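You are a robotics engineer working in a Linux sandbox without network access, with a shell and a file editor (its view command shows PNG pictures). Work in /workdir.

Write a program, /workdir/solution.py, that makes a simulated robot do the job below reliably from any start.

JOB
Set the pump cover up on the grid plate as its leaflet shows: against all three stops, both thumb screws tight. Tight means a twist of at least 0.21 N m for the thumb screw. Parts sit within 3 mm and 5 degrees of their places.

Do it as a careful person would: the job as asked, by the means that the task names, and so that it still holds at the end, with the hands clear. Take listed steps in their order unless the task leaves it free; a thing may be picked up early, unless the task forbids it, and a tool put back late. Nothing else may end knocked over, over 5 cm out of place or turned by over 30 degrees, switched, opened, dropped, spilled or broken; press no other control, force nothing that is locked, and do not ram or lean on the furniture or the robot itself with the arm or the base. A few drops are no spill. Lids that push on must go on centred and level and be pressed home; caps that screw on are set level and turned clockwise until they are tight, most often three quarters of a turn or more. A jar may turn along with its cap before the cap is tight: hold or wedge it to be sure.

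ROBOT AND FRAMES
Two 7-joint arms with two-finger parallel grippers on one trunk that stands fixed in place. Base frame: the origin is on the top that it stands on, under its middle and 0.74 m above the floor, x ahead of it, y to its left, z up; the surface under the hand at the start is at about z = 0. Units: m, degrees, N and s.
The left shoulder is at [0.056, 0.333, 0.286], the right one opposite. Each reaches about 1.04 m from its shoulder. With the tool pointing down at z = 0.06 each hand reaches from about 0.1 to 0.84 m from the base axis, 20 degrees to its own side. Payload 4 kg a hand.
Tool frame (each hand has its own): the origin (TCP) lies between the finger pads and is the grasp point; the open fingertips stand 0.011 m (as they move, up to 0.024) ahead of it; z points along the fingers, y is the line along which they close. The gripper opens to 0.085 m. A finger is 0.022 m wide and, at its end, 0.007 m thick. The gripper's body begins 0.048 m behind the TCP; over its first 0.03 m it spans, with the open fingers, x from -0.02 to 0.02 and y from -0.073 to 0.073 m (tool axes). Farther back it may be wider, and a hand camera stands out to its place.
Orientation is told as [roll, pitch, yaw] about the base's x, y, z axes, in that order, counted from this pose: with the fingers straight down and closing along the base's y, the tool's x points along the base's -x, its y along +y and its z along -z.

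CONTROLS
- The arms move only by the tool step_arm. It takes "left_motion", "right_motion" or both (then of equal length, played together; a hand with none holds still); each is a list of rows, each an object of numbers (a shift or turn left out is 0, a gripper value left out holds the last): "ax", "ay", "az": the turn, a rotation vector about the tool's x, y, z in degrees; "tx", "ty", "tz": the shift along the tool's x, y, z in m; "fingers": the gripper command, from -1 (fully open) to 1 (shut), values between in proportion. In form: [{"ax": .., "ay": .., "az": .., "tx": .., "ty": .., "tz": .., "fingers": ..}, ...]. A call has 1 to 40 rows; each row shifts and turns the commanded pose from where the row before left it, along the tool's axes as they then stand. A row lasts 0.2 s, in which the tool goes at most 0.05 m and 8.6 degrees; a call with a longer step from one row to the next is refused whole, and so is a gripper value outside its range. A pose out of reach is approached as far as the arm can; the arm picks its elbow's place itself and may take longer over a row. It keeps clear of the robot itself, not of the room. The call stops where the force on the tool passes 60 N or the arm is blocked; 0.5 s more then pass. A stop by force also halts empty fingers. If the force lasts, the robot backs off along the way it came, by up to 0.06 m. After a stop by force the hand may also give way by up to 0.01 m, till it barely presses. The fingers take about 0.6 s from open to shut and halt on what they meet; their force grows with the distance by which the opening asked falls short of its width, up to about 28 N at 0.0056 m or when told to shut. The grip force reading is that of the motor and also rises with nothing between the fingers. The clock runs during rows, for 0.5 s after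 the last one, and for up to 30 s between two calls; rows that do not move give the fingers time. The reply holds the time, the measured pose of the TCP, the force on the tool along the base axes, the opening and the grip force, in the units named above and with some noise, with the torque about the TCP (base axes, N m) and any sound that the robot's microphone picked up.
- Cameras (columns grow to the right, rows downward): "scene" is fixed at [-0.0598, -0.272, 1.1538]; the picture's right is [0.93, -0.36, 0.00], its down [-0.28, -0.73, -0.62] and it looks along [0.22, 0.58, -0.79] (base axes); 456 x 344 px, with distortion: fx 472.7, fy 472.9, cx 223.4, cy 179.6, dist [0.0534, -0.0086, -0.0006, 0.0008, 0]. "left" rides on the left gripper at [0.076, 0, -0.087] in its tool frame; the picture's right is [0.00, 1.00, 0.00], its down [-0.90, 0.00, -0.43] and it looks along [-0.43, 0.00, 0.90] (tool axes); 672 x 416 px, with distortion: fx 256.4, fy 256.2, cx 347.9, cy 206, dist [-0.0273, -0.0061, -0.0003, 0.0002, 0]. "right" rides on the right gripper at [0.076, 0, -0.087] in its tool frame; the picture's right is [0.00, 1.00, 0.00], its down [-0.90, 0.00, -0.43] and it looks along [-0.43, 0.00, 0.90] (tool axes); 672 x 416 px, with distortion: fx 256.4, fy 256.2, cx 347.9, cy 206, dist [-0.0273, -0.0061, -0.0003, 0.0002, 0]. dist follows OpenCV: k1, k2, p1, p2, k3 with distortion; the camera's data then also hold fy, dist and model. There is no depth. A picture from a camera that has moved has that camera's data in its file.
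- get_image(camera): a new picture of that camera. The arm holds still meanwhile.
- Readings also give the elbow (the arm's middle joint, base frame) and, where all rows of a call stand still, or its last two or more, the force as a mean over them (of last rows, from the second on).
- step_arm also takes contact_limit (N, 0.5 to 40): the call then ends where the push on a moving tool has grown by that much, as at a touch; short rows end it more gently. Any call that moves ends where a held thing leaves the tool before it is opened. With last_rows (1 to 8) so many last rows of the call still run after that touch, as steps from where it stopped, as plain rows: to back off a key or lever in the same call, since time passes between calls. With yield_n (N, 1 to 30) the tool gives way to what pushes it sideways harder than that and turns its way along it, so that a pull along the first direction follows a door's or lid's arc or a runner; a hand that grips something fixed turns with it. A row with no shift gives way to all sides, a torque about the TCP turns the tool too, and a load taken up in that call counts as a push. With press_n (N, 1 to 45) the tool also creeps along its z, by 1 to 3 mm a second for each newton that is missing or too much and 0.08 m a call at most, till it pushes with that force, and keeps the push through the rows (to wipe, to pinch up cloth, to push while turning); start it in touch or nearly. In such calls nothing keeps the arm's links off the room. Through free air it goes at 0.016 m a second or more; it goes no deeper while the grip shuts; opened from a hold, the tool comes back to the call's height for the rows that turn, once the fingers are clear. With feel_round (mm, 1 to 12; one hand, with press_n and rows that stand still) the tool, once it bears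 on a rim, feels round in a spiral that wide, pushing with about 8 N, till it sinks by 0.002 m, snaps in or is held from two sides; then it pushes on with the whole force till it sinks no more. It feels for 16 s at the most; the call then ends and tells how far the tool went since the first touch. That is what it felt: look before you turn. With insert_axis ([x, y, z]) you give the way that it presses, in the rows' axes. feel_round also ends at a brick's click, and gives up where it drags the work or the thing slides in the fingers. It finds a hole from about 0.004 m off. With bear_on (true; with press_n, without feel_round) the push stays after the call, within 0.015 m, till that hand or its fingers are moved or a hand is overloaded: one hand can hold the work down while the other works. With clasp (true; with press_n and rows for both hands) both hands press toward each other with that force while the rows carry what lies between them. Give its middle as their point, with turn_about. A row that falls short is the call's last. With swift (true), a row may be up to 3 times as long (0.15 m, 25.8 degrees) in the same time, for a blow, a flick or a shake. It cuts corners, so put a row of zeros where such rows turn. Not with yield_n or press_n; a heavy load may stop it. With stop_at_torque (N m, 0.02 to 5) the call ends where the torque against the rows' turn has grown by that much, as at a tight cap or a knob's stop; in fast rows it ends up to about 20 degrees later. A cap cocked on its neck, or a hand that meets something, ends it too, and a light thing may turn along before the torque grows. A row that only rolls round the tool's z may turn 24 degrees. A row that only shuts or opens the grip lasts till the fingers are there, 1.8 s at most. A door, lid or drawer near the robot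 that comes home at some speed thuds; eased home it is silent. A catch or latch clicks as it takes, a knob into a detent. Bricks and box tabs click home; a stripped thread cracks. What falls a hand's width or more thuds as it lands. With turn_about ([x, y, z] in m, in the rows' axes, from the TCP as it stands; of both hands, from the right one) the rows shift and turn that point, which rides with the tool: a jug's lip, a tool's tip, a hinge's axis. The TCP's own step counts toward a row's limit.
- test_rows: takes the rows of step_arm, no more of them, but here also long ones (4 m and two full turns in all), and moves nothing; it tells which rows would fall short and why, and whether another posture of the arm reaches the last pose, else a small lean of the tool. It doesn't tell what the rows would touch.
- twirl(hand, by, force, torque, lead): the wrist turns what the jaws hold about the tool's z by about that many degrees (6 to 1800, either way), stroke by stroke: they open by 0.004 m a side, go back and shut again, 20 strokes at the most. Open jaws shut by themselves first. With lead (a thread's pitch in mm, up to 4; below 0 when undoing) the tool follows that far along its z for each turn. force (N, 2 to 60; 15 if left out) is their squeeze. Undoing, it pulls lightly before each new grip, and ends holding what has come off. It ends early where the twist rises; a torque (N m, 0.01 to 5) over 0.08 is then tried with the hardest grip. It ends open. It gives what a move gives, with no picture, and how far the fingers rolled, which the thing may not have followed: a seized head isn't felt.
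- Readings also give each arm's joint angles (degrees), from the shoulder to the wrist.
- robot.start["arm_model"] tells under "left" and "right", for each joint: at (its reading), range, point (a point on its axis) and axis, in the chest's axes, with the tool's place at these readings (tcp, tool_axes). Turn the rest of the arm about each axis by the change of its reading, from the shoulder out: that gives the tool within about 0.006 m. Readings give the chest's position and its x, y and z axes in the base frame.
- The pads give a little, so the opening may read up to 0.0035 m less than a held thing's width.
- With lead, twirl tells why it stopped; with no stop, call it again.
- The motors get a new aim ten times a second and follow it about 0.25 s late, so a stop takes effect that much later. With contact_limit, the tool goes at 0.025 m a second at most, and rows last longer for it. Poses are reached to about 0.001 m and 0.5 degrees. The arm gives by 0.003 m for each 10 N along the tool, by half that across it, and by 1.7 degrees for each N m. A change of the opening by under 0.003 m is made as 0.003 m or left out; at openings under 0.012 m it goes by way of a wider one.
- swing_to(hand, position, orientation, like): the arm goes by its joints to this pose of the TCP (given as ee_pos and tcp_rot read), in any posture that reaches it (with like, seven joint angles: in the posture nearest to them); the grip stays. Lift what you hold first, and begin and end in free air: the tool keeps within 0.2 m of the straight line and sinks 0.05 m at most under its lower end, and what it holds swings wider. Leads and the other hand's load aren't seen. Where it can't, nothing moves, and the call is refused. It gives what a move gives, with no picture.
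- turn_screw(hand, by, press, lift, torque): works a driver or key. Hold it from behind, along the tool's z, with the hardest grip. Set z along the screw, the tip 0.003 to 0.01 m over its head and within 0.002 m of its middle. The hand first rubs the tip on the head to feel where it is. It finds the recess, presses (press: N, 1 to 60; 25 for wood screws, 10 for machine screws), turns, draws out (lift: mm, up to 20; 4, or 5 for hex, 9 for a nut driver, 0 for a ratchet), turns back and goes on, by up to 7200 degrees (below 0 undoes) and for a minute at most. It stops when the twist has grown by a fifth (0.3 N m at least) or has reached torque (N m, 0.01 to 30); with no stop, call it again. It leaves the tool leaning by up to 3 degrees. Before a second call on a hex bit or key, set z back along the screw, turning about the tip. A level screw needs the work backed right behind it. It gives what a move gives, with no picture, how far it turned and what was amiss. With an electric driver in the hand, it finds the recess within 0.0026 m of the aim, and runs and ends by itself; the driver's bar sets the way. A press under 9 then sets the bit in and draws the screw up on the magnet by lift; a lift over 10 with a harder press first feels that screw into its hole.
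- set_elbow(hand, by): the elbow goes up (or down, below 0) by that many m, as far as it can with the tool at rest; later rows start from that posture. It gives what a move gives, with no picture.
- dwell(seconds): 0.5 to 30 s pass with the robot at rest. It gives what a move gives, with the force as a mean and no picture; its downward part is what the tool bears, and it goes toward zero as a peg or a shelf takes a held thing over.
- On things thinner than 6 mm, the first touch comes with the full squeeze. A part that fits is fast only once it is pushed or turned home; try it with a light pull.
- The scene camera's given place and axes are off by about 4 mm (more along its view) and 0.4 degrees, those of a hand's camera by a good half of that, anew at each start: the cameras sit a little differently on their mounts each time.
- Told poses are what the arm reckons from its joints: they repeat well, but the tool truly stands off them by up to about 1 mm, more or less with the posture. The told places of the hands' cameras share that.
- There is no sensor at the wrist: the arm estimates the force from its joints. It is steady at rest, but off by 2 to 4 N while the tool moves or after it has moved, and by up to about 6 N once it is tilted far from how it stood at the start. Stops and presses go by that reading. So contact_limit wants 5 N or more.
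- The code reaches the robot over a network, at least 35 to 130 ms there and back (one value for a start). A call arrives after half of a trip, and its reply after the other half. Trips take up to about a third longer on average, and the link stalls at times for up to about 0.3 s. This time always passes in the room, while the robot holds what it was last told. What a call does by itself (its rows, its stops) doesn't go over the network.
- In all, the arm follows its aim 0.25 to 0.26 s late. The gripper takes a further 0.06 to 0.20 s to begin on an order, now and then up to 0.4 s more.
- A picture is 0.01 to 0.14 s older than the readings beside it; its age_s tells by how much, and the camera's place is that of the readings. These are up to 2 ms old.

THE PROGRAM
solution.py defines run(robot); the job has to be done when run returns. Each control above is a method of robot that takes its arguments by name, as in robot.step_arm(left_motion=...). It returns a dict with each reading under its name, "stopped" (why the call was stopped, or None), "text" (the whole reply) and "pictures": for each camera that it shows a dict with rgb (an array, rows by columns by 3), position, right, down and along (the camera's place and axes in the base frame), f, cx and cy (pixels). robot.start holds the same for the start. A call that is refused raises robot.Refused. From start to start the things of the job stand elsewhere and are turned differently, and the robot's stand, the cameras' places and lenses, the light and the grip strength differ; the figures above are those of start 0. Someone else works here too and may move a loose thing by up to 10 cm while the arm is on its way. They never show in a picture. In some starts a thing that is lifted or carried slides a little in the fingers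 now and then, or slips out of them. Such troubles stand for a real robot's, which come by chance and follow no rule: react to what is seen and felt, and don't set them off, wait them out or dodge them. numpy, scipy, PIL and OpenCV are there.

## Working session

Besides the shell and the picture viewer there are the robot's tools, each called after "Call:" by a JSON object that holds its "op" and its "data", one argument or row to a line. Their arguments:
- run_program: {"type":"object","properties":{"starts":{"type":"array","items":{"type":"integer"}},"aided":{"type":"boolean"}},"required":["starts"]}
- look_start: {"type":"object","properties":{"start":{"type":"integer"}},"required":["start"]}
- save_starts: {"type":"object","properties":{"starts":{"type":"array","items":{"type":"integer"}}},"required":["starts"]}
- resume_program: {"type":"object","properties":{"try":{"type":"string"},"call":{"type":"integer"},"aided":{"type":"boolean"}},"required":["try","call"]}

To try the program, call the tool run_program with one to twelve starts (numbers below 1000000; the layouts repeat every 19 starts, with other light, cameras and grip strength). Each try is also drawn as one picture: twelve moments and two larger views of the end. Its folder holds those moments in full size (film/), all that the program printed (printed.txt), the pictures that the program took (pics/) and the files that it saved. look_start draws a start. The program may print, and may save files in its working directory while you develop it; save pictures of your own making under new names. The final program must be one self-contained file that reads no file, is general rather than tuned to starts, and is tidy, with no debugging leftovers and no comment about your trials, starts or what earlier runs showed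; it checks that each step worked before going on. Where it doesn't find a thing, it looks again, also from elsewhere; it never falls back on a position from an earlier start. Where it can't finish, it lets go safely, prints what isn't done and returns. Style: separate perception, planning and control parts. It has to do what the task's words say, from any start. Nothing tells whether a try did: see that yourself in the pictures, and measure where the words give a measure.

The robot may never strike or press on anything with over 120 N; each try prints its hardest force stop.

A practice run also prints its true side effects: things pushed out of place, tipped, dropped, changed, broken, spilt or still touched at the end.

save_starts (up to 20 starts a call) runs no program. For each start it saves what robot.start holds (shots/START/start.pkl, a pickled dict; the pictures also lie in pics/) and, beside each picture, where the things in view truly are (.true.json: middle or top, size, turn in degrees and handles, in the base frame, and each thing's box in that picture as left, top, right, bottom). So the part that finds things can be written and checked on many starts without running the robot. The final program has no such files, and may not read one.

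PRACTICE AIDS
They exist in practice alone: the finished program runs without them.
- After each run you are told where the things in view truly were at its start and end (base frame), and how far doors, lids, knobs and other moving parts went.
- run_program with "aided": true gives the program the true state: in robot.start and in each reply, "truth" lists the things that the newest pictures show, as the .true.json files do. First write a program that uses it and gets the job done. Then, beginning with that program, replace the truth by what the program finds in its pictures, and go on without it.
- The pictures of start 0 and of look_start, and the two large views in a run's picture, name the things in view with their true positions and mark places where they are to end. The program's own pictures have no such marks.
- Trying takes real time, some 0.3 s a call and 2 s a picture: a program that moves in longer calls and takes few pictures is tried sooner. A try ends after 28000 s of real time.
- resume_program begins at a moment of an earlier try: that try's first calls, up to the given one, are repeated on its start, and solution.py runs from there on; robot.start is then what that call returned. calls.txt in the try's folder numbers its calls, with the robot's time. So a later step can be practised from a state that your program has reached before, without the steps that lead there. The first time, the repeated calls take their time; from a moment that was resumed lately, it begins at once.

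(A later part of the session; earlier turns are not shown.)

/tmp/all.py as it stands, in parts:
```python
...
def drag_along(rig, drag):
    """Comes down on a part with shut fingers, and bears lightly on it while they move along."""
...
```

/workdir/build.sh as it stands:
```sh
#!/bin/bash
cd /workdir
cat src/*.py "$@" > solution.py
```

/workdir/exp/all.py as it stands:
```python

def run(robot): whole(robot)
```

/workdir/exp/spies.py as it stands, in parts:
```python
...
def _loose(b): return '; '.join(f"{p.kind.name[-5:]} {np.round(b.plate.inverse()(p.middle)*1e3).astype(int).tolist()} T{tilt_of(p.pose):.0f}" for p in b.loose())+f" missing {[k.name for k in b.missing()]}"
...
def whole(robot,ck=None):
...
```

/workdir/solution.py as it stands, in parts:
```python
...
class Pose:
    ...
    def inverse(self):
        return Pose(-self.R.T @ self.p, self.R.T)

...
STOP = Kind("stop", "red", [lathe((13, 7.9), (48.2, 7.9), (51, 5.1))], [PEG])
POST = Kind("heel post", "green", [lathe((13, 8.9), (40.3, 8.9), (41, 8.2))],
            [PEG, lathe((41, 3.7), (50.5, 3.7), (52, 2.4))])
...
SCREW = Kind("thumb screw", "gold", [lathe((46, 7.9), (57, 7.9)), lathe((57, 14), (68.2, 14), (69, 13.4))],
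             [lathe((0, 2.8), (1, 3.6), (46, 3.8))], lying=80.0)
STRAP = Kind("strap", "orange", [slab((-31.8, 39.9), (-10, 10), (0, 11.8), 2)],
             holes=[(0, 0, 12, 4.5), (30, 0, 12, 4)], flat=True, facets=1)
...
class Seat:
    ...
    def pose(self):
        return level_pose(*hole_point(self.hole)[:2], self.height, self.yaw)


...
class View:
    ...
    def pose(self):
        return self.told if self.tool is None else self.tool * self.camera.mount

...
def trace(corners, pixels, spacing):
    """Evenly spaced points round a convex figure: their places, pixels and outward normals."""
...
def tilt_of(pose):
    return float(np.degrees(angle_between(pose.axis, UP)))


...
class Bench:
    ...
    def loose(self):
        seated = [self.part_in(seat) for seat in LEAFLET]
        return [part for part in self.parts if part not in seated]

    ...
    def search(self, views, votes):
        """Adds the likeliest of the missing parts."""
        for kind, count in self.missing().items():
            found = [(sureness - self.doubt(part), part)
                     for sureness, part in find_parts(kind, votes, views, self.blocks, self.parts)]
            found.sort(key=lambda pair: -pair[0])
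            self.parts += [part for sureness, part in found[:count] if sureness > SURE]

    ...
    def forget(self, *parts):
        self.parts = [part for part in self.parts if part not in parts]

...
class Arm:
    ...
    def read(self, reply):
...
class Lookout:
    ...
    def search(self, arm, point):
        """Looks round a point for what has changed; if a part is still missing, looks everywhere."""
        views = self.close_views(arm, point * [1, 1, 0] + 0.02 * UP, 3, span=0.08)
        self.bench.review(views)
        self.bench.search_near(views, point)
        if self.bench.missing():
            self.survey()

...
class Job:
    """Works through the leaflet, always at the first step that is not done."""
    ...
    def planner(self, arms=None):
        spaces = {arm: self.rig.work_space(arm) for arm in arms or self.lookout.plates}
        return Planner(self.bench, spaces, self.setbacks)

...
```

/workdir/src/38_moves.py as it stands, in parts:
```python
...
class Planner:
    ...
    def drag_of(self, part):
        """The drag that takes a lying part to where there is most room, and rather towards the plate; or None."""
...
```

```bash
cd /workdir && cat exp/spies.py dev.py; ls runs/021_start44/ck runs/021_start56/ck runs/019_start16/ck; cat src/40_arm.py
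```

```text
import sys; sys.path.insert(0,'/workdir'); import dev
G=globals()
def _d(a,b,k):
    c=np.zeros(3) if k.flat else k.middle
    return f"d{np.round((a(c)-b(c))*1e3,1).tolist()} r{np.round(np.degrees(rotation_vector(a.R@b.R.T)),1).tolist()}"
def _state(b):
    out=[]
    for seat in LEAFLET:
        p=b.part_in(seat)
        if p:
            s,t=misfit(p.kind,b.plate.inverse()*p.pose,seat.pose); out.append(f"{p.kind.name[-5:]}{np.round(s*1e3,1).tolist()}{t:.1f}".replace(' ',''))
    return ' '.join(out)
def _loose(b): return '; '.join(f"{p.kind.name[-5:]} {np.round(b.plate.inverse()(p.middle)*1e3).astype(int).tolist()} T{tilt_of(p.pose):.0f}" for p in b.loose())+f" missing {[k.name for k in b.missing()]}"
def install():
    S=dev.spy
    S(Planner,'towards',lambda m,s,seat: dev.describe(m,s.bench,G) if m else 'NONE')
    S(Job,'sighted',lambda m,s,m0: dev.describe(m,s.bench,G) if m else 'NONE')
    S(G,'in_hand',lambda r,k,held,v,d: 'NONE' if r is None else _d(r,held,k)+f" like {likeness(k,v.tool*r,v.with_free(v.free*0+1))[1]:.2f} agree {support(k,v.tool*r,v.with_free(v.free*0+1)) or 0:.2f}")
    S(G,'identify',lambda r,k,pt,v,b,e=(): e and (f"{r[1]:.2f} T{tilt_of(r[0]):.0f} "+_d(r[0],e[0],k) if r[0] else 'NONE'))
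    S(Bench,'review',lambda r,s,*a: r and 'GONE '+str([(p.kind.name,p.middle.round(3).tolist()) for p in r]))
    S(Bench,'take_stock',lambda r,s,v: f"{len(v)} views, {len(s.holders)} holders; "+_loose(s))
    S(Bench,'search_near',lambda r,s,*a: _loose(s))
    S(Lookout,'inspect',lambda r,s,a: _state(s.bench))
    S(Transfer,'release',lambda r,s,p: 'ended '+_d(s.part.pose,s.move.place.part_pose,s.kind))
    S(Lookout,'calibrate',lambda r,s,a,v: f"{a.side} {a in s.plates and (s.plates[a].p.round(4).tolist(),round(float(np.degrees(s.plates[a].yaw)),2))} mount {_d(a.camera.mount,CAMERA_IN_TOOL,PLATE)}")
    S(G,'bearing_on_stops',lambda r,c: str((r*1e3).round(2)))
    S(G,'still_there',lambda r,k,p,v: f"{k.name} NONE" if r is None else filling(k,r,v)+agreement(k,r,v)<1.3 and f"{k.name} "+_d(r,p,k)+f" like {filling(k,r,v):.2f} agree {agreement(k,r,v):.2f}")
    import builtins
    import traceback
    def _print(*a):
        dev.trace('PRINT',*a); builtins.print(*a)
        e=sys.exc_info()[1]
        if e is not None and not isinstance(e,(Setback,Failure)): dev.trace('CRASH',traceback.format_exc())
    G['print']=_print
    adv=Job.advance
    def advance(s): dev.checkpoint(s,G,str(s.bench.first_gap())); adv(s)
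    Job.advance=advance
_run=run
def whole(robot,ck=None):
    install(); robot=dev.Traced(robot)
    if not ck: return _run(robot)
    robot.n=int(ck.split('/')[-1]); job=dev.restore(f'/workdir/runs/{ck.split("/")[0]}/ck/{robot.n}.gz',G,robot)
    for a in job.rig.arms: a.read(robot.start)
    survey=Lookout.survey
    def skip(s): Lookout.survey=survey
    Lookout.survey=skip; real=Rig,Job
    def the_job(r):
        G['Rig'],G['Job']=real; return job
    G['Rig'],G['Job']=(lambda r:job.rig),the_job
    _run(robot)
import pickle, copy, glob, time as _time
import numpy as np
class Logged:
    def __init__(s, robot):
        s.r=robot; s.Refused=robot.Refused; s.start=robot.start; s.f=open('log.pkl','wb'); s.n=0
        s.put('start',{},robot.start,True)
    def put(s,name,kw,o,keep=False):
        if isinstance(o,dict):
            o=dict(o)
            if not keep: o['pictures']={k:{a:b for a,b in v.items() if a!='rgb'} for k,v in o.get('pictures',{}).items()}
            if 'truth' in o: s.truth=o['truth']
        pickle.dump((name,kw,o),s.f); s.f.flush()
    def __getattr__(s,name):
        def f(**kw):
            try: o=getattr(s.r,name)(**kw)
            except s.Refused as e:
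                s.put(name,kw,str(e)); raise
            s.n+=1
            s.put(name,kw,o); return o
        return f
def load(run,rgb=True):
    import cv2
    L=[];f=open(run+'/log.pkl','rb')
    while True:
        try: L.append(pickle.load(f))
        except EOFError: break
    files=[p for p in sorted(glob.glob(run+'/pics/*.png'),key=lambda p:int(p.split('/')[-1].split('_')[0]))]
    n=sum(len(o['pictures']) for _,_,o in L[1:] if isinstance(o,dict))
    files=files[len(files)-n:]
    for name,kw,o in L[1:]:
        if isinstance(o,dict):
            for k,v in o['pictures'].items():
                v['file']=files.pop(0); assert k in v['file']
                if rgb: v['rgb']=cv2.imread(v['file'])[:,:,::-1].copy()
    return L
class Replay:
    class Refused(Exception): pass
    class End(BaseException): pass
    def __init__(s,run,stop=None):
        s.L=load(run); s.start=s.L[0][2]; s.n=0; s.stop=stop or len(s.L)-1
    def __getattr__(s,name):
        def f(**kw):
            if s.n>=s.stop: raise s.End('end of log')
            s.n+=1; n,k,o=s.L[s.n]
            if n!=name: raise s.End(f'diverged at {s.n}: {name} vs {n}')
            if isinstance(o,str): raise s.Refused(o)
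            return o
        return f

# ---- tracing and checkpoints
import io,sys,os,functools,traceback
def trace(*a):
    with open('trace.txt','a') as f: print(*a,file=f)
def fmt(name,kw,o,last):
    if isinstance(o,str): return f'{name} REFUSED {o[:150]}'
    if name=='get_image': return 'img '+kw['camera']
    side='left' if 'left_motion' in kw or kw.get('hand')=='left' else 'right'
    rows=kw.get(side+'_motion',[]); opt={k:(np.round(v,2).tolist() if not isinstance(v,str) else v) for k,v in kw.items() if not k.endswith('motion') and k not in('position','orientation','like','hand')}
    d=np.array([[r.get(k,0) for k in('tx','ty','tz')] for r in rows]).sum(0)*1e3 if rows else ''
    g=[round(r['fingers'],2) for r in rows if 'fingers' in r]
    r=lambda k,n,f=1: np.round(np.array(o[side+'_'+k])*f,n).tolist()
    return f"{name[:5]} {side[0]} t{o['time']:.0f} {len(rows) or ''} {np.round(d,1).tolist() if rows else ''} {g or ''} {opt or ''} -> {r('ee_pos',1,1e3)} {r('tcp_rot',1)} F{r('ft_force',0)} o{r('opening',1,1e3)}"+(f" STOP {o['stopped']}" if o['stopped'] else '')
class Traced(Logged):
    def put(s,name,kw,o,keep=False):
        Logged.put(s,name,kw,o,keep)
        if name!='start': trace(f'  #{s.n}',fmt(name,kw,o,None))
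        if isinstance(o,dict) and name!='start' and ('leant' in o.get('text','') or 'thud' in o.get('text','') or 'crack' in o.get('text','')):
            import re; trace('NOTE',s.n,[x for x in o['text'].split('\n') if 'leant' in x or 'thud' in x or 'crack' in x])
        if isinstance(o,dict) and (name in('twirl','turn_screw') or 'feel_round' in kw or 'press_n' in kw): trace('     TEXT',o['text'].split('time:')[0][:500].replace('\n',' '),'|',o['text'][-250:].replace('\n',' '))
def dumps(obj,G,robot=None):
    ids={id(v):k for k,v in G.items() if type(v).__name__=='Kind' or isinstance(v,type) and v.__module__==G['__name__']}
    ids.update({id(v):('HOLDERS',i) for i,v in enumerate(G['HOLDERS'])}); ids.update({id(v):('LEAFLET',i) for i,v in enumerate(G['LEAFLET'])})
    if robot is not None: ids[id(robot)]='@robot'
    class P(pickle.Pickler):
        def persistent_id(s,o): return ids.get(id(o))
    b=io.BytesIO(); P(b,protocol=2).dump(obj); return b.getvalue()
def loads(data,G,robot=None):
    class U(pickle.Unpickler):
        def persistent_load(s,k): return robot if k=='@robot' else G[k[0]][k[1]] if isinstance(k,tuple) else G[k]
    return U(io.BytesIO(data)).load()
def checkpoint(job,G,label):
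    import gzip
    robot=job.rig.robot; os.makedirs('ck',exist_ok=True)
    for a in job.rig.arms: a.camera.masks={}
    with gzip.open(f'ck/{robot.n}.gz','wb',compresslevel=1) as f: f.write(dumps(job,G,robot))
    trace(f'== CK {robot.n} {label}')
def restore(path,G,robot=None):
    import gzip
    return loads(gzip.open(path).read(),G,robot)
def describe(m,b,G):
    lean=lambda st: np.degrees(G['angle_between'](st.tool.axis,[0,0,-1.]))*np.sign(st.tool.R[2,0]+1e-9)
    u=b.plate.inverse()(m.part.middle)
    return f"{m.arm.side[0]} {m.part.kind.name} ({u[0]:.3f},{u[1]:.3f}) T{G['tilt_of'](m.part.pose):.0f} -> {m.goal.seat.hole if m.goal.seat else 'bench'} w{m.width*1e3:.0f} lean {lean(m.pick):.0f}/{lean(m.place):.0f} gap {(m.pick.opening-m.width)*500:.1f}/{(m.place.opening-m.width)*500:.1f} cost {m.cost:.1f}"
def spy(owner,name,after):
    get=owner.__getitem__ if isinstance(owner,dict) else lambda n:getattr(owner,n)
    f=get(name)
    @functools.wraps(f)
    def g(*a,**k):
        t=_time.process_time(); r=f(*a,**k); s=after(r,*a,**k)
        if s: trace(f'[{name} {_time.process_time()-t:.1f}s]',s)
        return r
    owner.__setitem__(name,g) if isinstance(owner,dict) else setattr(owner,name,g)
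runs/019_start16/ck:
114.gz
138.gz
167.gz
190.gz
214.gz
243.gz
267.gz
294.gz
319.gz
329.gz
354.gz
376.gz
399.gz
408.gz
43.gz
430.gz
441.gz
468.gz
513.gz
522.gz
543.gz
586.gz
630.gz
64.gz
659.gz
90.gz

runs/021_start44/ck:
118.gz
145.gz
174.gz
197.gz
218.gz
243.gz
276.gz
303.gz
330.gz
362.gz
394.gz
419.gz
42.gz
67.gz
89.gz

runs/021_start56/ck:
101.gz
128.gz
163.gz
192.gz
219.gz
241.gz
263.gz
287.gz
310.gz
334.gz
345.gz
375.gz
397.gz
419.gz
443.gz
465.gz
492.gz
519.gz
528.gz
53.gz
552.gz
561.gz
582.gz
615.gz
651.gz
746.gz
756.gz
76.gz
778.gz
802.gz


# ======================================================================================
# Control: one arm
# ======================================================================================

class Failure(Exception):
    """The job can't be finished."""


class Setback(Exception):
    """A step did not work; the job may go on in another way."""


class Refusal(Setback):
    """The robot did not take a call, and nothing moved."""


def steps(start, goal, length, turn=np.radians(7.5)):
    """Poses on the straight way from start to goal, no farther apart than this."""
    twist = np.concatenate([goal.p - start.p, rotation_vector(goal.R @ start.R.T)])
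    count = int(np.ceil(max(np.linalg.norm(twist[:3]) / length, np.linalg.norm(twist[3:]) / turn, 1)))
    return [start.nudged(twist * (i + 1) / count) for i in range(count)]


class Arm:
    """One arm with its gripper and camera, and its latest readings."""
    TOUCH = 7.0

    def __init__(self, rig, side):
        start = rig.robot.start
        self.rig, self.side = rig, side
        self.chain = Chain(start["arm_model"][side], np.array(start["chest position"]))
        self.camera = Camera(start["pictures"][side])
        self.load = None        # the part in the fingers, with its pose in the tool frame
        self.read(start)
        self.aim = self.pose    # the commanded pose, from which rows count

    def read(self, reply):
        def reading(name):
            return np.array(reply[f"{self.side}_{name}"], float)

        if f"{self.side}_ee_pos" in reply:
            turn = Rotation.from_euler("xyz", reading("tcp_rot"), degrees=True).as_matrix()
            self.pose = Pose(reading("ee_pos"), turn @ TOOL_DOWN)
            self.posture = np.radians(reading("joint angles"))
            self.opening = float(reading("opening"))

    def picture(self):
        picture = self.rig.call("get_image", camera=self.side)["pictures"][self.side]
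        return View(self.camera, picture, self.pose, self.opening)

    def play(self, rows, **options):
        """Plays rows, and returns why they were stopped, or None."""
        stopped = self.rig.call("step_arm", **{f"{self.side}_motion": rows}, **options)["stopped"]
        if stopped or "press_n" in options:
            self.aim = self.pose
        return stopped

    def follow(self, poses, **options):
        for first in range(0, len(poses), 40):
            rows = []
            for pose in poses[first:first + 40]:
                step, self.aim = self.aim.inverse() * pose, pose
                numbers = [*step.p, *np.degrees(rotation_vector(step.R))]
                rows.append(dict(zip(("tx", "ty", "tz", "ax", "ay", "az"), map(float, numbers))))
            stopped = self.play(rows, **options)
            if stopped:
                return stopped
        return None

    def glide(self, goal, pace=0.03):
        """Goes straight to a pose through free air."""
        for _ in range(2):
            stopped = self.follow(steps(self.aim, goal, pace))
            if stopped:
                raise Setback(f"the {self.side} hand was stopped: {stopped}")
            if np.linalg.norm(self.pose.p - goal.p) < 0.0025:
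                return
            self.aim = self.pose
        raise Setback(f"the {self.side} hand did not get there")

    def feel(self, goal, slowly=0.015, force=TOUCH):
        """Goes straight towards a pose, the last part slowly, until it touches something.
        Returns how far short of the pose it ended."""
        way = goal.p - self.aim.p
        poses = [self.aim]
        if np.linalg.norm(way) > slowly + 0.002:
            poses += steps(self.aim, goal.shifted(-slowly * unit(way)), 0.004)
        self.follow(poses[1:] + steps(poses[-1], goal, 0.0015), contact_limit=force)
        return float((goal.p - self.pose.p) @ unit(way))

    def settle(self, goal):
        """Creeps sideways to a pose, making up for the joints' friction."""
        self.follow(steps(self.aim, Pose(np.append(goal.p[:2], self.aim.p[2]), goal.R), 0.001))
        for _ in range(6):
            error = (goal.p - self.pose.p) * [1, 1, 0]
            if np.abs(error).max() < 0.0003:
                return
            self.follow([self.aim.shifted(0.7 * np.clip(error, -0.001, 0.001))])

    def press(self, direction, force, seconds=1.0, **options):
        """Pushes along a direction with a steady force."""
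        return self.play([{}] * round(seconds / 0.2), press_n=force,
                         insert_axis=(self.pose.R.T @ direction).tolist(), **options)

    def open_to(self, opening):
        self.play([{"fingers": float(np.clip(1 - 2 * opening / FULL_OPENING, -1, 1))}])

    def swing(self, posture, splits=2):
        """Moves the joints straight to a posture, in shorter legs where the robot refuses. Returns
        whether the arm came to that very posture. Only a small rest of the way is made by rows, in
        which the robot places its elbow without regard to the room."""
        goal = self.chain.tool(posture)
        try:
            reply = self.rig.call("swing_to", hand=self.side, position=goal.p.tolist(),
                                  orientation=euler_angles(goal.R @ TOOL_DOWN), like=np.degrees(posture).tolist())
        except Refusal:
            if splits:
                return self.swing(halfway(self.posture, posture), splits - 1) and self.swing(posture, splits - 1)
            if np.abs(self.posture - posture).max() > 0.3 or straightness(posture) > 0:
                return False
            self.glide(goal)
        else:
            self.aim = self.pose if reply["stopped"] else goal
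            if reply["stopped"]:
                raise Setback(f"the {self.side} arm was stopped: {reply['stopped']}")
        return np.abs(self.posture - posture).max() < 0.35

    def twirl(self, **arguments):
        """Turns what lies between the fingers. Returns why that was stopped, or None."""
        stopped = self.rig.call("twirl", hand=self.side, **arguments)["stopped"]
        self.aim = self.pose
        return stopped

    def balls(self):
        """Balls that cover the fingers and what they hold."""
        if self.load is None:
            return finger_balls(self.opening)
        points = self.load.pose(self.load.kind.some_skin(40))
        return np.concatenate([finger_balls(self.opening), np.column_stack([points, np.full(len(points), 0.006)])])


# ======================================================================================
# Control: getting about. One arm works while the other waits, high over its own side.
# ======================================================================================

class Rig:
    """The robot's two arms."""

    def __init__(self, robot):
        self.robot = robot
        self.arms = [Arm(self, side) for side in ("left", "right")]
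        self.plate = None
        self.parking = {}

    def call(self, name, **arguments):
        try:
            reply = getattr(self.robot, name)(**arguments)
        except self.robot.Refused as refusal:
            raise Refusal(f"{name} was refused: {refusal}") from None
        for arm in self.arms:
            arm.read(reply)
        return reply

    def other(self, arm):
        return self.arms[arm is self.arms[0]]

    def space(self, arm):
        other = self.other(arm)
        return FreeSpace(arm.chain, self.plate, other.chain, other.posture, arm.balls())

    def work_space(self, arm):
        """An arm's free space for gripping, once the other one is parked."""
        other = self.other(arm)
        parked = self.parking.get(other)
        if parked is None:
            parked = parking_postures(self.space(other), other.posture)[0]
        return FreeSpace(arm.chain, self.plate, other.chain, parked, finger_balls(0.036))

    def rise(self, arm):
        lift = self.space(arm).floor_lift(arm.posture[None])[0]
        if lift > 0.004:
            arm.glide(arm.pose.shifted(lift * UP))

    def travel_to(self, arm, postures):
        """Takes an arm to the first of these postures to which there is a clear way."""
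        self.rise(arm)
        for posture in postures[:4]:
            for _ in range(3):
                path = self.space(arm).path(arm.posture, posture)
                if not path:
                    break
                if all(arm.swing(leg) for corner in path for leg in swings(arm.chain, arm.posture, corner)):
                    return
        raise Setback(f"there is no clear way for the {arm.side} arm")

    def park(self, arm):
        if arm not in self.parking or np.abs(self.parking[arm] - arm.posture).max() > 0.1:
            self.rise(arm)
            self.travel_to(arm, parking_postures(self.space(arm), arm.posture))
            self.parking[arm] = arm.posture

    def call_on(self, arm):
        self.park(self.other(arm))

    def hover_posture(self, arm, tool, posture):
        """The posture like this one that has the hand at travelling height over a pose."""
        low, _ = arm.chain.solve(posture[None], tool.p[None], tool.R[None], rounds=8)
        lift = max(self.space(arm).floor_lift(low)[0], 0)
        high, reached = arm.chain.solve(low, (tool.p + lift * UP)[None], tool.R[None], rounds=8)
        if not reached[0] or arm.chain.slack(high[0]) < MIN_SLACK / 2:
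            raise Setback(f"the {arm.side} arm does not reach")
        return high[0]

    def can_carry(self, move):
        """Whether there is a clear way from one end of a move to the other."""
        ends = [self.hover_posture(move.arm, stance.stand_off, stance.posture) for stance in (move.pick, move.place)]
        return self.space(move.arm).path(*ends) is not None

    def come_down_to(self, arm, tool, posture):
        """Brings the hand to a pose from above, or straight there if it is close."""
        step = arm.pose.inverse() * tool
        if np.linalg.norm(step.p) > 0.015 or np.linalg.norm(rotation_vector(step.R)) > 0.15:
            self.travel_to(arm, [self.hover_posture(arm, tool, posture)])
        arm.glide(tool)
```

```bash
cd /workdir && grep -v '^  #' runs/021_start44/trace.txt | tail -40 | cut -c1-420; cat tr.sh; cat rs.py
```

```text
[sighted 1.1s] l stop (-0.201,-0.212) T0 -> (-1, 2) w16 lean 0/0 gap 8.0/8.0 cost 2.0
[in_hand 0.0s] d[-0.5, 0.2, 0.0] r[0.0, -0.3, 0.0] like 0.83 agree 0.99
[in_hand 0.1s] d[-0.1, 0.2, 0.4] r[-0.0, 0.0, -0.0] like 0.96 agree 0.88
[release 0.2s] ended d[-0.3, 0.5, -0.1] r[-0.1, -0.1, -0.1]
== CK 218 stop at hole (1, 2)
[towards 17.0s] l stop (-0.137,0.139) T90 -> bench w16 lean -0/0 gap 8.0/8.0 cost 5.4
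[identify 0.4s] 0.99 T90 d[0.2, 0.1, -0.0] r[1.9, 10.1, 0.1]
[sighted 1.7s] l stop (-0.137,0.140) T90 -> bench w16 lean 0/0 gap 8.0/8.0 cost 3.3
[in_hand 0.0s] d[-0.2, 0.3, 0.1] r[-0.0, 0.1, 0.0] like 0.92 agree 0.74
[in_hand 0.0s] d[-0.0, -0.1, 0.2] r[0.0, 0.0, 0.0] like 0.93 agree 0.93
[release 0.0s] ended d[-0.6, -0.0, -0.3] r[-0.0, -0.2, -0.3]
== CK 243 stop at hole (1, 2)
[towards 0.8s] l stop (-0.170,-0.181) T90 -> (1, 2) w16 lean -30/60 gap 8.0/8.0 cost 5.1
[identify 0.4s] 0.82 T90 d[-0.3, -0.8, 0.3] r[-7.8, 0.1, 1.4]
[sighted 2.5s] l stop (-0.169,-0.181) T90 -> (1, 2) w16 lean -30/60 gap 8.0/8.0 cost 4.8
[in_hand 0.0s] d[-0.5, 0.2, -0.0] r[0.0, 0.2, 0.1] like 0.98 agree 0.80
NOTE 264 ['heard: thud']
PRINT Setback: the left arm was stopped: stopped (left hand): the held thing left the tool; the commanded pose is now the measured one.
[search_near 0.9s]  post [190, 136, -7] T90;  post [117, 103, -7] T90; cover [56, 164, -8] T0; strap [-40, 138, -10] T0; strap [249, 168, -10] T0; screw [144, 4, -2] T80; screw [250, 23, 48] T0; tower [232, -82, 43] T0; tower [287, -111, 44] T0; stop [27, 100, -8] T90 missing []
[search_near 0.1s]  post [190, 136, -7] T90;  post [117, 103, -7] T90; cover [56, 164, -8] T0; strap [-40, 138, -10] T0; strap [249, 168, -10] T0; screw [144, 4, -2] T80; screw [250, 23, 48] T0; tower [232, -82, 43] T0; tower [287, -111, 44] T0; stop [27, 100, -8] T90 missing []
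[inspect 2.5s] rest[-0.3,-0.1,-0.7]0.9 rest[0.0,0.4,-0.9]0.5 rest[0.0,0.0,-0.9]0.9 stop[-0.2,-0.0,-0.6]0.1 stop[-0.3,-0.2,-0.2]0.1
== CK 276 stop at hole (1, 2)
[towards 4.8s] NONE
[take_stock 21.9s] 11 views, 2 holders; stop [27, 100, -8] T90;  post [117, 103, -7] T90;  post [190, 136, -7] T90; cover [57, 164, -8] T0; strap [-40, 138, -10] T0; strap [247, 165, -6] T90; screw [144, 3, -2] T80; screw [250, 23, 49] T0; tower [232, -82, 43] T0; tower [287, -111, 44] T0 missing []
== CK 303 stop at hole (1, 2)
[towards 4.8s] NONE
[take_stock 26.0s] 11 views, 2 holders; stop [28, 100, -8] T90;  post [117, 103, -7] T90;  post [190, 135, -7] T90; cover [56, 164, -8] T0; strap [248, 168, -10] T0; strap [-40, 137, -10] T0; screw [144, 4, -2] T80; screw [250, 23, 48] T0; tower [232, -82, 42] T0; tower [287, -111, 43] T0 missing []
== CK 330 stop at hole (1, 2)
[towards 4.4s] NONE
[take_stock 23.0s] 12 views, 2 holders; stop [27, 101, -8] T90;  post [190, 136, -7] T90;  post [117, 103, -7] T90; cover [56, 164, -8] T0; strap [-40, 137, -10] T0; strap [249, 168, -10] T0; screw [144, 4, -2] T80; screw [250, 23, 48] T0; tower [232, -82, 43] T0; tower [287, -110, 44] T0 missing []
== CK 362 stop at hole (1, 2)
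[towards 6.1s] NONE
[take_stock 21.9s] 12 views, 2 holders; stop [28, 101, -8] T90;  post [117, 103, -7] T90;  post [190, 135, -7] T90; cover [56, 164, -8] T0; strap [-40, 138, -10] T0; strap [249, 167, -10] T0; screw [144, 4, -2] T80; screw [250, 23, 49] T0; tower [232, -82, 43] T0; tower [287, -111, 43] T0 missing []
== CK 394 stop at hole (1, 2)
[towards 5.2s] NONE
[take_stock 24.2s] 10 views, 2 holders; stop [28, 100, -8] T90;  post [117, 103, -7] T90;  post [190, 136, -7] T90; cover [57, 164, -8] T0; strap [-40, 137, -10] T0; strap [249, 168, -10] T0; screw [144, 4, -2] T80; screw [250, 23, 48] T0; tower [232, -82, 43] T0; tower [287, -111, 43] T0 missing []
== CK 419 stop at hole (1, 2)
PRINT The pump cover is not set up: no way was found to bring the stop at hole (1, 2) into place.
PRINT Not in place: stop at hole (1, 2), heel post at hole (-3, 0), heel post at hole (3, 0), cover at hole (0, 0), strap at hole (-2, 0), strap at hole (2, 0), thumb screw at hole (-2, 0), thumb screw at hole (2, 0), tower at hole (-3, 2), tower at hole (3, 2).
PRINT Not tight: thumb screw at hole (-2, 0), thumb screw at hole (2, 0).
#!/bin/bash
# brief trace: only the unusual lines
grep -v '^  #' runs/$1/trace.txt | grep -vE 'TEXT|^\[identify.*\] (0\.[7-9]|1\.)[0-9]* T[0-9]* d\[-?[01]\.[0-9], -?[01]\.[0-9], -?[012]\.|^\[in_hand.*\] d\[-?0\.[0-9], -?0\.[0-9], -?[01]\.|^\[release.*d\[-?[01]\.[0-9], -?[01]\.|^\[calib|^\[sighted.*cost [0-5]\.|PRINT Not|^\[bearing' | sed -E 's/rest\[[^ ]* //g; s/ at hole//; s/ T0;/;/g; s/, /,/g; s/^\[towards [0-9.]*s\]/ >/' | awk -v w=${2:-200} '/^== CK/{ck=$3; next} /^\[take_stock/{n++; if(n>1){sub(/holders;.*missing/,"holders missing")} else {print; next}} /^ >/{printf "%s", ck} {print substr($0,1,w)}'
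# restore checkpoints offline, with the current code
import sys,types,os,time
src=''.join(open(f'/workdir/src/{f}').read() for f in sorted(os.listdir('/workdir/src')) if f.endswith('.py'))+open('/workdir/exp/spies.py').read()
m=types.ModuleType('<run_path>'); sys.modules['<run_path>']=m; G=m.__dict__; exec(compile(src,'/tmp/all.py','exec'),G); open('/tmp/all.py','w').write(src)
globals().update({k:v for k,v in G.items() if not k.startswith('__') and k!='run'})
np.set_printoptions(precision=4,suppress=True,linewidth=170)
_L={}
def log(run):
    if run not in _L: _L[run]=dev.load('/workdir/runs/'+run)
    return _L[run]
def first_call(run):
    import re
    return int(re.search(r'#(\d+) ',open(f'/workdir/runs/{run}/trace.txt').read()).group(1))
def calls(run): 
    L=[l for l in log(run)[1:] if isinstance(l[2],dict)]; n=first_call(run)
    return {n+i:l for i,l in enumerate(L)}
def job_at(run,n): return dev.restore(f'/workdir/runs/{run}/ck/{n}.gz',G,None)
def views(run,job,*ns):
    V={}
    for a in job.rig.arms: a.read(log(run)[0][2])
    for n,(name,kw,o) in calls(run).items():
        if n>max(ns): break
        for a in job.rig.arms: a.read(o)
        if n in ns and name=='get_image':
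            a=job.rig.arms[kw['camera']=='right']; v=View(a.camera,o['pictures'][a.side],a.pose,a.opening); v.arm=a; v.n=n; v.o=a.opening; v.truth=o.get('truth'); V[n]=v
    return list(V.values())
def tile(ims,n,f='/workdir/v/a.png'):
    h=max(i.shape[0] for i in ims);w=max(i.shape[1] for i in ims)
    ims=[cv2.copyMakeBorder(i,0,h-i.shape[0],0,w-i.shape[1],0) for i in ims]
    ims=ims+[ims[0]*0]*(-len(ims)%n)
    cv2.imwrite(f,np.vstack([np.hstack(ims[i:i+n]) for i in range(0,len(ims),n)]))
def overlay(v,parts,centre=None,half=0.05,size=300,paint=None):
    centre=parts[0].middle if centre is None else centre
    c=v.pixels(centre);h=half*v.scale(centre);k=size/2/h
    M=np.array([[k,0,size/2-k*c[0]],[0,k,size/2-k*c[1]]])
    im=cv2.warpAffine(v.rgb[:,:,::-1] if paint is None else np.dstack([v.paints[paint]]*3),M,(size,size),flags=cv2.INTER_CUBIC)
    for part in parts:
        for p in outline(part.kind,part.pose,v.facing(part,parts),True).pixels: cv2.circle(im,tuple(int(round(x*8)) for x in M@[*p,1]),5,(255,0,255),-1,cv2.LINE_AA,3)
    cv2.putText(im,str(getattr(v,'n','')),(5,20),0,.6,(255,0,255),2)
    return im
```

```bash
cd /workdir && cat src/50_look.py src/26_bench.py
```

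```text
# ======================================================================================
# Control: looking
# ======================================================================================

class Lookout:
    """Moves the cameras about, and keeps the knowledge of the bench up to date."""

    def __init__(self, rig):
        self.rig = rig
        self.chance = np.random.default_rng(1)
        self.plates = {}        # the plate's pose as each arm has it
        rig.plate = self.first_sight_of_plate()
        self.bench = Bench(rig.plate)

    def first_sight_of_plate(self):
        rig, pictures = self.rig, self.rig.robot.start["pictures"]
        scene = Camera(pictures["scene"])
        views = [View(arm.camera, pictures[arm.side], arm.pose, arm.opening) for arm in rig.arms]
        plate = find_plate(views + [View(scene, pictures["scene"])])
        for arm in rig.arms:
            if plate is None:
                with suppress(Setback):
                    rig.park(arm)
                views.append(arm.picture())
                plate = find_plate(views + [View(scene, rig.call("get_image", camera="scene")["pictures"]["scene"])])
        if plate is None:
            raise Failure("the grid plate was not found")
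        return plate

    def tour(self, arm, postures):
        views = []
        for posture in postures:
            with suppress(Setback):
                self.rig.travel_to(arm, [posture])
                views.append(arm.picture())
        return views

    def calibrate(self, arm, views):
        """Finds how an arm's camera sits on it, and where exactly the plate lies."""
        rough = self.rig.plate
        if not self.plates:
            rough = find_plate(views, rough.p[:2] - 0.22, rough.p[:2] + 0.22) or rough
        sightings = [(view, *measure_grid(view, rough, 0.008)) for view in views]
        sightings = [sighting for sighting in sightings if len(sighting[1]) >= 8]
        if len(sightings) >= 2:
            arm.camera.mount, self.plates[arm] = calibrate(sightings, rough)
            arm.camera.white = plate_colour([view for view, _, _ in sightings], self.plates[arm])
            self.rig.plate = self.bench.plate = self.plates[arm]

    def survey(self):
        """Looks the whole bench over; the first time, each camera is also calibrated on the plate."""
        rig, views, earlier = self.rig, [], []
        points = rig.plate(flat_grid(np.arange(-.365, .36, .03), np.arange(-.33, .4, .03), 0)).reshape(-1, 3)
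        points = points[room_heights(rig.plate, points) == 0]
        feet = np.array([MAST_BALLS[0, :2]] + [arm.chain.base[:2] for arm in rig.arms])
        points = points[np.linalg.norm(points[:, None, :2] - feet, axis=-1).min(1) > 0.06]
        for arm in sorted(rig.arms, key=lambda arm: abs(np.linalg.norm(arm.chain.base - rig.plate.p) - 0.45)):
            with suppress(Setback):
                rig.call_on(arm)
            postures = survey_postures(rig.space(arm), arm.camera, arm.posture, points, 2.5, earlier, self.chance)
            taken = self.tour(arm, postures)
            if arm not in self.plates:
                taken += self.tour(arm, plate_postures(rig.space(arm), arm.posture, rig.plate, self.chance))
                self.calibrate(arm, taken)
            views += taken
        self.bench.take_stock(views)

    def close_views(self, arm, point, count, earlier=(), then=None, span=0.03):
        """New views of a point, each from another side than those before it."""
        views, things = [], self.bench.parts + self.bench.holders
        for _ in range(count):
            places = [*earlier, *(view.pose.p for view in views)]
            with suppress(Setback):
                self.rig.travel_to(arm, close_postures(self.rig.space(arm), arm.camera, arm.posture,
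                                                       arm.posture if then is None else then,
                                                       point, span, places, things, self.chance))
                views.append(arm.picture())
        return views

    def confirm(self, part, views):
        """Brings a part's pose up to date from close views, and forgets whatever they show to have gone.
        Returns whether all is as it was thought to be."""
        bench = self.bench
        pose, sureness = identify(part.kind, part.middle, [view.facing(part, bench.parts) for view in views],
                                  bench.blocks, [part.pose])
        others = [other for other in bench.parts if other is not part and other.kind is part.kind]
        if (sureness > SURE + bench.doubt(part)
                and not any(other.covers(pose(part.kind.middle), 0.002) for other in others)):
            part.pose = leaning_in_hole(pose, bench.plate) if part.kind is SCREW else pose
        else:
            bench.forget(part)
        return not bench.review(views) and part in bench.parts

    def search(self, arm, point):
        """Looks round a point for what has changed; if a part is still missing, looks everywhere."""
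        views = self.close_views(arm, point * [1, 1, 0] + 0.02 * UP, 3, span=0.08)
        self.bench.review(views)
        self.bench.search_near(views, point)
        if self.bench.missing():
            self.survey()

    def find_again(self, arm):
        """Looks for a part that has left this arm's hand, and for what it may have disturbed."""
        point = arm.pose.p + STAND_OFF * arm.pose.axis
        if np.linalg.norm((point - self.bench.plate.p)[:2]) < 0.2:
            self.inspect(arm)
        if self.bench.missing():
            self.search(arm, point)

    def against_plate(self, arm, view):
        """A view of the plate, freed of the arm's errors by the holes that show in it."""
        return view.moved(self.bench.plate * relocate_plate(view, self.plates[arm]).inverse())

    def inspect(self, arm):
        """Measures the parts in their seats anew. Missing parts are looked for before that, as they may
        hide others, and after it, as some may have left their seats."""
        bench = self.bench
        self.rig.call_on(arm)
        arm.open_to(FULL_OPENING)
        views = [self.against_plate(arm, view) for view in self.close_views(arm, bench.plate(0.03 * UP), 4, span=0.09)]
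        if len(views) < 2:
            raise Setback("the plate could not be looked over")
        bench.search_near(views, bench.plate.p, 0.16)
        for seat in reversed(LEAFLET):
            part = bench.part_in(seat)
            if part:
                bench.remeasure(part, views)
        bench.review(views)
        bench.search_near(views, bench.plate.p, 0.16)

    def set_down_pose(self, arm, part):
        """Where a picture shows the part that the arm has just set down, or None."""
        view = self.against_plate(arm, arm.picture())
        return still_there(part.kind, part.pose, [view.facing(part, self.bench.parts)])


# ======================================================================================
# Perception: what is known of the bench
# ======================================================================================

def misfit(kind, pose, wanted):
    """How far a pose is from a wanted one: the shift of its middle, and its turn in degrees."""
    turn = angle_between(pose.axis, wanted.axis)
    if kind.facets:
        turn = max(turn, abs(wrap((wanted.inverse() * pose).yaw, 2 * np.pi / kind.facets)))
    return pose(kind.middle) - wanted(kind.middle), np.degrees(turn)


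def bearing_on_stops(cover):
    """How far a cover, given in the plate's frame, presses each stop back. The stops have play in
    their holes: a little is needed to be sure of touching them, and much would make them lean."""
    return np.array([(cover(point) - point) @ way - gap for point, way, gap in STOP_CONTACTS])


def against_stops(cover, leeway=0.0):
    bearing = bearing_on_stops(cover)
    return bearing.min() > 0.00015 - leeway and bearing.max() < 0.0015 + leeway


class Bench:
    """The plate, and everything that has been seen on it and round it."""

    def __init__(self, plate):
        self.plate = plate
        self.parts, self.holders = [], []
        self.clutter = Clutter(plate)

    @property
    def blocks(self):
        return [Part(PLATE, self.plate), *self.holders]

    def part_in(self, seat):
        """The part that sits in this seat, or None. A strap with its screw through it can't be far off."""
        pinned = seat.kind is STRAP and self.part_in(SCREW_SEATS[INSERTS.index(seat.hole)])
        play = 0.006 if pinned else seat.play
        low = -0.003 - SCREW_TRAVEL * (seat.kind is SCREW)
        for part in self.parts:
            if part.kind is seat.kind:
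                shift, turn = misfit(part.kind, part.pose, self.plate * seat.pose)
                if np.linalg.norm(shift[:2]) < play and low < shift[2] < 0.003 and turn < 2 * play / MM:
                    return part
        return None

    def first_gap(self):
        """The first seat in the leaflet's order that is not filled, or None."""
        return next((seat for seat in LEAFLET if not self.part_in(seat)), None)

    def cover_on_rests(self):
        """The cover if it lies on its rests, near enough to its place to be slid there; else None."""
        for part in self.parts:
            if part.kind is COVER:
                shift, turn = misfit(COVER, part.pose, self.plate * COVER_SEAT.pose)
                if np.linalg.norm(shift) < 0.012 and abs(shift[2]) < 0.002 and turn < 12 and tilt_of(part.pose) < 3:
                    return part
        return None

    def screwed_down(self, seat):
        return self.plate.inverse()(self.part_in(seat).pose.p)[2] < 0.002 - SCREW_TRAVEL

    def movable(self):
        """All parts but those in the seats before the first gap."""
        done = list(itertools.takewhile(bool, map(self.part_in, LEAFLET)))
        return [part for part in self.parts if part not in done]

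    def loose(self):
        seated = [self.part_in(seat) for seat in LEAFLET]
        return [part for part in self.parts if part not in seated]

    def missing(self):
        """How many of each kind have not been found."""
        short = {kind: count - sum(part.kind is kind for part in self.parts) for kind, count in COUNTS.items()}
        return {kind: count for kind, count in short.items() if count > 0}

    def doubt(self, part):
        """The things beyond the tape belong to another job, so a part there has to show more plainly."""
        return 0.2 * (self.plate.inverse()(part.middle)[0] > TAPE + 0.015)

    def search(self, views, votes):
        """Adds the likeliest of the missing parts."""
        for kind, count in self.missing().items():
            found = [(sureness - self.doubt(part), part)
                     for sureness, part in find_parts(kind, votes, views, self.blocks, self.parts)]
            found.sort(key=lambda pair: -pair[0])
            self.parts += [part for sureness, part in found[:count] if sureness > SURE]

    def search_near(self, views, point, reach=0.12):
        centre = self.plate.inverse()(point) * [1, 1, 0]
        self.search(views, Votes(views, self.plate, centre - reach, centre + reach))

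    def take_stock(self, views):
        """Starts afresh from views of the whole bench, keeping only the parts that are in their seats."""
        loose = self.loose()
        self.parts = [part for part in self.parts if part not in loose]
        votes = Votes(views, self.plate)
        self.holders = find_holders(votes, views, self.plate)
        self.search(views, votes)
        self.clutter = Clutter(self.plate)
        for view in views:
            self.clutter.add(view, self.parts + self.holders)

    def shows(self, view, part):
        """Whether a view has a plain sight of where a part is thought to be."""
        points = part.pose(part.kind.some_skin(24))
        if (view.sees(points) & ~behind_leaflet(self.plate, points, view.pose.p)).mean() < 0.9 or view.scale(part.middle) < 750:
            return False
        lines = unit(view.pose.p - points) * np.arange(0.012, 0.15, 0.006)[:, None, None] + points
        others = [other for other in self.parts + self.holders
                  if other is not part and np.linalg.norm(other.middle - part.middle) < 0.2]
        hidden = np.any([other.covers(lines, 0.001).any(0) for other in others], 0)
        return np.mean(hidden) < 0.3 and unit(view.pose.p - part.middle)[2] > 0.6

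    def review(self, views):
        """Forgets the loose parts that the views show to have gone, and returns them."""
        gone = []
        for part in self.loose():
            shares = [likeness(part.kind, part.pose, view)[1] for view in views if self.shows(view, part)]
            if shares and max(shares) < -0.4:
                gone.append(part)
        self.forget(*gone)
        return gone

    def remeasure(self, part, views):
        """Brings a seated part's pose up to date if enough of it shows, and forgets it if it has gone."""
        views = [view.facing(part, self.parts) for view in views]
        views = [view for view in views if support(part.kind, part.pose, view) is not None]
        if len(views) < 2:
            return
        pose = still_there(part.kind, part.pose, views)
        worth = merit(part.kind, pose, views) if pose else 0.0
        if worth < 0.75:
            other, sureness = identify(part.kind, part.middle, views, self.blocks, [part.pose])
            pose = other if sureness > max(SURE, worth + 0.1) else pose
        if pose:
            part.pose = pose
        elif filling(part.kind, part.pose, views) < 0:
            self.forget(part)

    def forget(self, *parts):
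        self.parts = [part for part in self.parts if part not in parts]

    def obstacles(self, without):
        """Points on everything but these parts."""
        things = [thing for thing in self.parts + self.blocks if thing not in without]
        strange = self.clutter.tops()[:, None] + flat_grid(*[np.array([-MM, 0, MM])] * 2, 0.0).reshape(-1, 3)
        return np.concatenate([thing.pose(thing.kind.skin) for thing in things] + [strange.reshape(-1, 3)])
```

```bash
cd /workdir && cat > exp/e21.py <<'E'

def run(robot):
    def work(s):
        s.stuck_at=None
        dev.trace('BEFORE',_loose(s.bench))
        for kind in (STOP,STRAP,SCREW,POST):
            part=[p for p in s.bench.loose() if p.kind is kind and (kind.flat or tilt_of(p.pose)>30)][0]
            d=s.planner().drag_of(part)
            dev.trace('DRAG',kind.name,(s.bench.plate.inverse()(part.middle)*1e3).round(), d and (d.arm.side,(s.bench.plate.R.T@d.shift*1e3).round(),'axis',(s.bench.plate.R.T@part.pose.axis).round(2)))
            if d:
                try:
                    drag_along(s.rig,d)
                except Setback as e: dev.trace('SETBACK',e)
                s.bench.forget(part); s.lookout.search(d.arm,part.middle+d.shift)
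    Job.work=work
    whole(robot,'021_start44/276')
E
./build.sh exp/spies.py exp/e21.py && python -c "import ast;ast.parse(open('solution.py').read())"
```

```text
(no output)
```

Call:
{"op": "resume_program", "data": {
  "try": "021_start44",
  "call": 276
}}

```text
start 44: the program ran to its end; ended at 713 s after 67 calls; force stops 0; side effects: none; picture: runs/022_start44/film.png
truly, at the start (base frame, m): blue rest middle [0.471, 0.658, 0.017], turned -54.0 degrees; blue rest middle [0.343, 0.758, 0.017], turned 31.0 degrees; blue rest middle [0.446, 0.501, 0.017], turned -144.0 degrees; red stop middle [0.1, 0.621, 0.026], turned 153.0 degrees; red stop middle [0.172, 0.675, 0.026], turned -173.0 degrees; red stop middle [0.451, 0.551, 0.008], turned 169.0 degrees; cast pump cover middle [0.478, 0.365, 0.017], turned -89.0 degrees; green heel post middle [0.414, 0.304, 0.009], turned -131.0 degrees; target tower middle [0.23, 0.188, 0.041], turned 56.0 degrees; clamp strap middle [0.45, 0.46, 0.006], turned 177.0 degrees; green heel post middle [0.449, 0.23, 0.009], turned -133.0 degrees; target tower middle [0.202, 0.133, 0.041], turned 37.0 degrees; clamp strap middle [0.48, 0.172, 0.006], turned 48.0 degrees; thumb screw middle [0.291, 0.275, 0.01], turned 110.0 degrees; thumb screw middle [0.336, 0.17, 0.039], turned -91.0 degrees; camera lens middle [0.323, 0.077, 0.021], turned -90.0 degrees
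truly, at the end (base frame, m): blue rest middle [0.343, 0.45, 0.02], turned -95.0 degrees; blue rest middle [0.283, 0.45, 0.02], turned 121.0 degrees; blue rest middle [0.313, 0.39, 0.02], turned -6.0 degrees; red stop middle [0.372, 0.451, 0.029], turned 78.0 degrees; red stop middle [0.342, 0.48, 0.029], turned 143.0 degrees; red stop middle [0.431, 0.422, 0.008], turned 139.0 degrees; cast pump cover middle [0.481, 0.365, 0.017], turned -92.0 degrees; green heel post middle [0.414, 0.304, 0.009], turned -131.0 degrees; target tower middle [0.23, 0.188, 0.041], turned 56.0 degrees; clamp strap middle [0.461, 0.48, 0.006], turned 177.0 degrees; green heel post middle [0.457, 0.234, 0.009], turned -133.0 degrees; target tower middle [0.202, 0.133, 0.041], turned 37.0 degrees; clamp strap middle [0.48, 0.172, 0.006], turned 48.0 degrees; thumb screw middle [0.259, 0.276, 0.01], turned 107.0 degrees; thumb screw middle [0.336, 0.17, 0.039], turned -91.0 degrees
The pump cover is set up.
```

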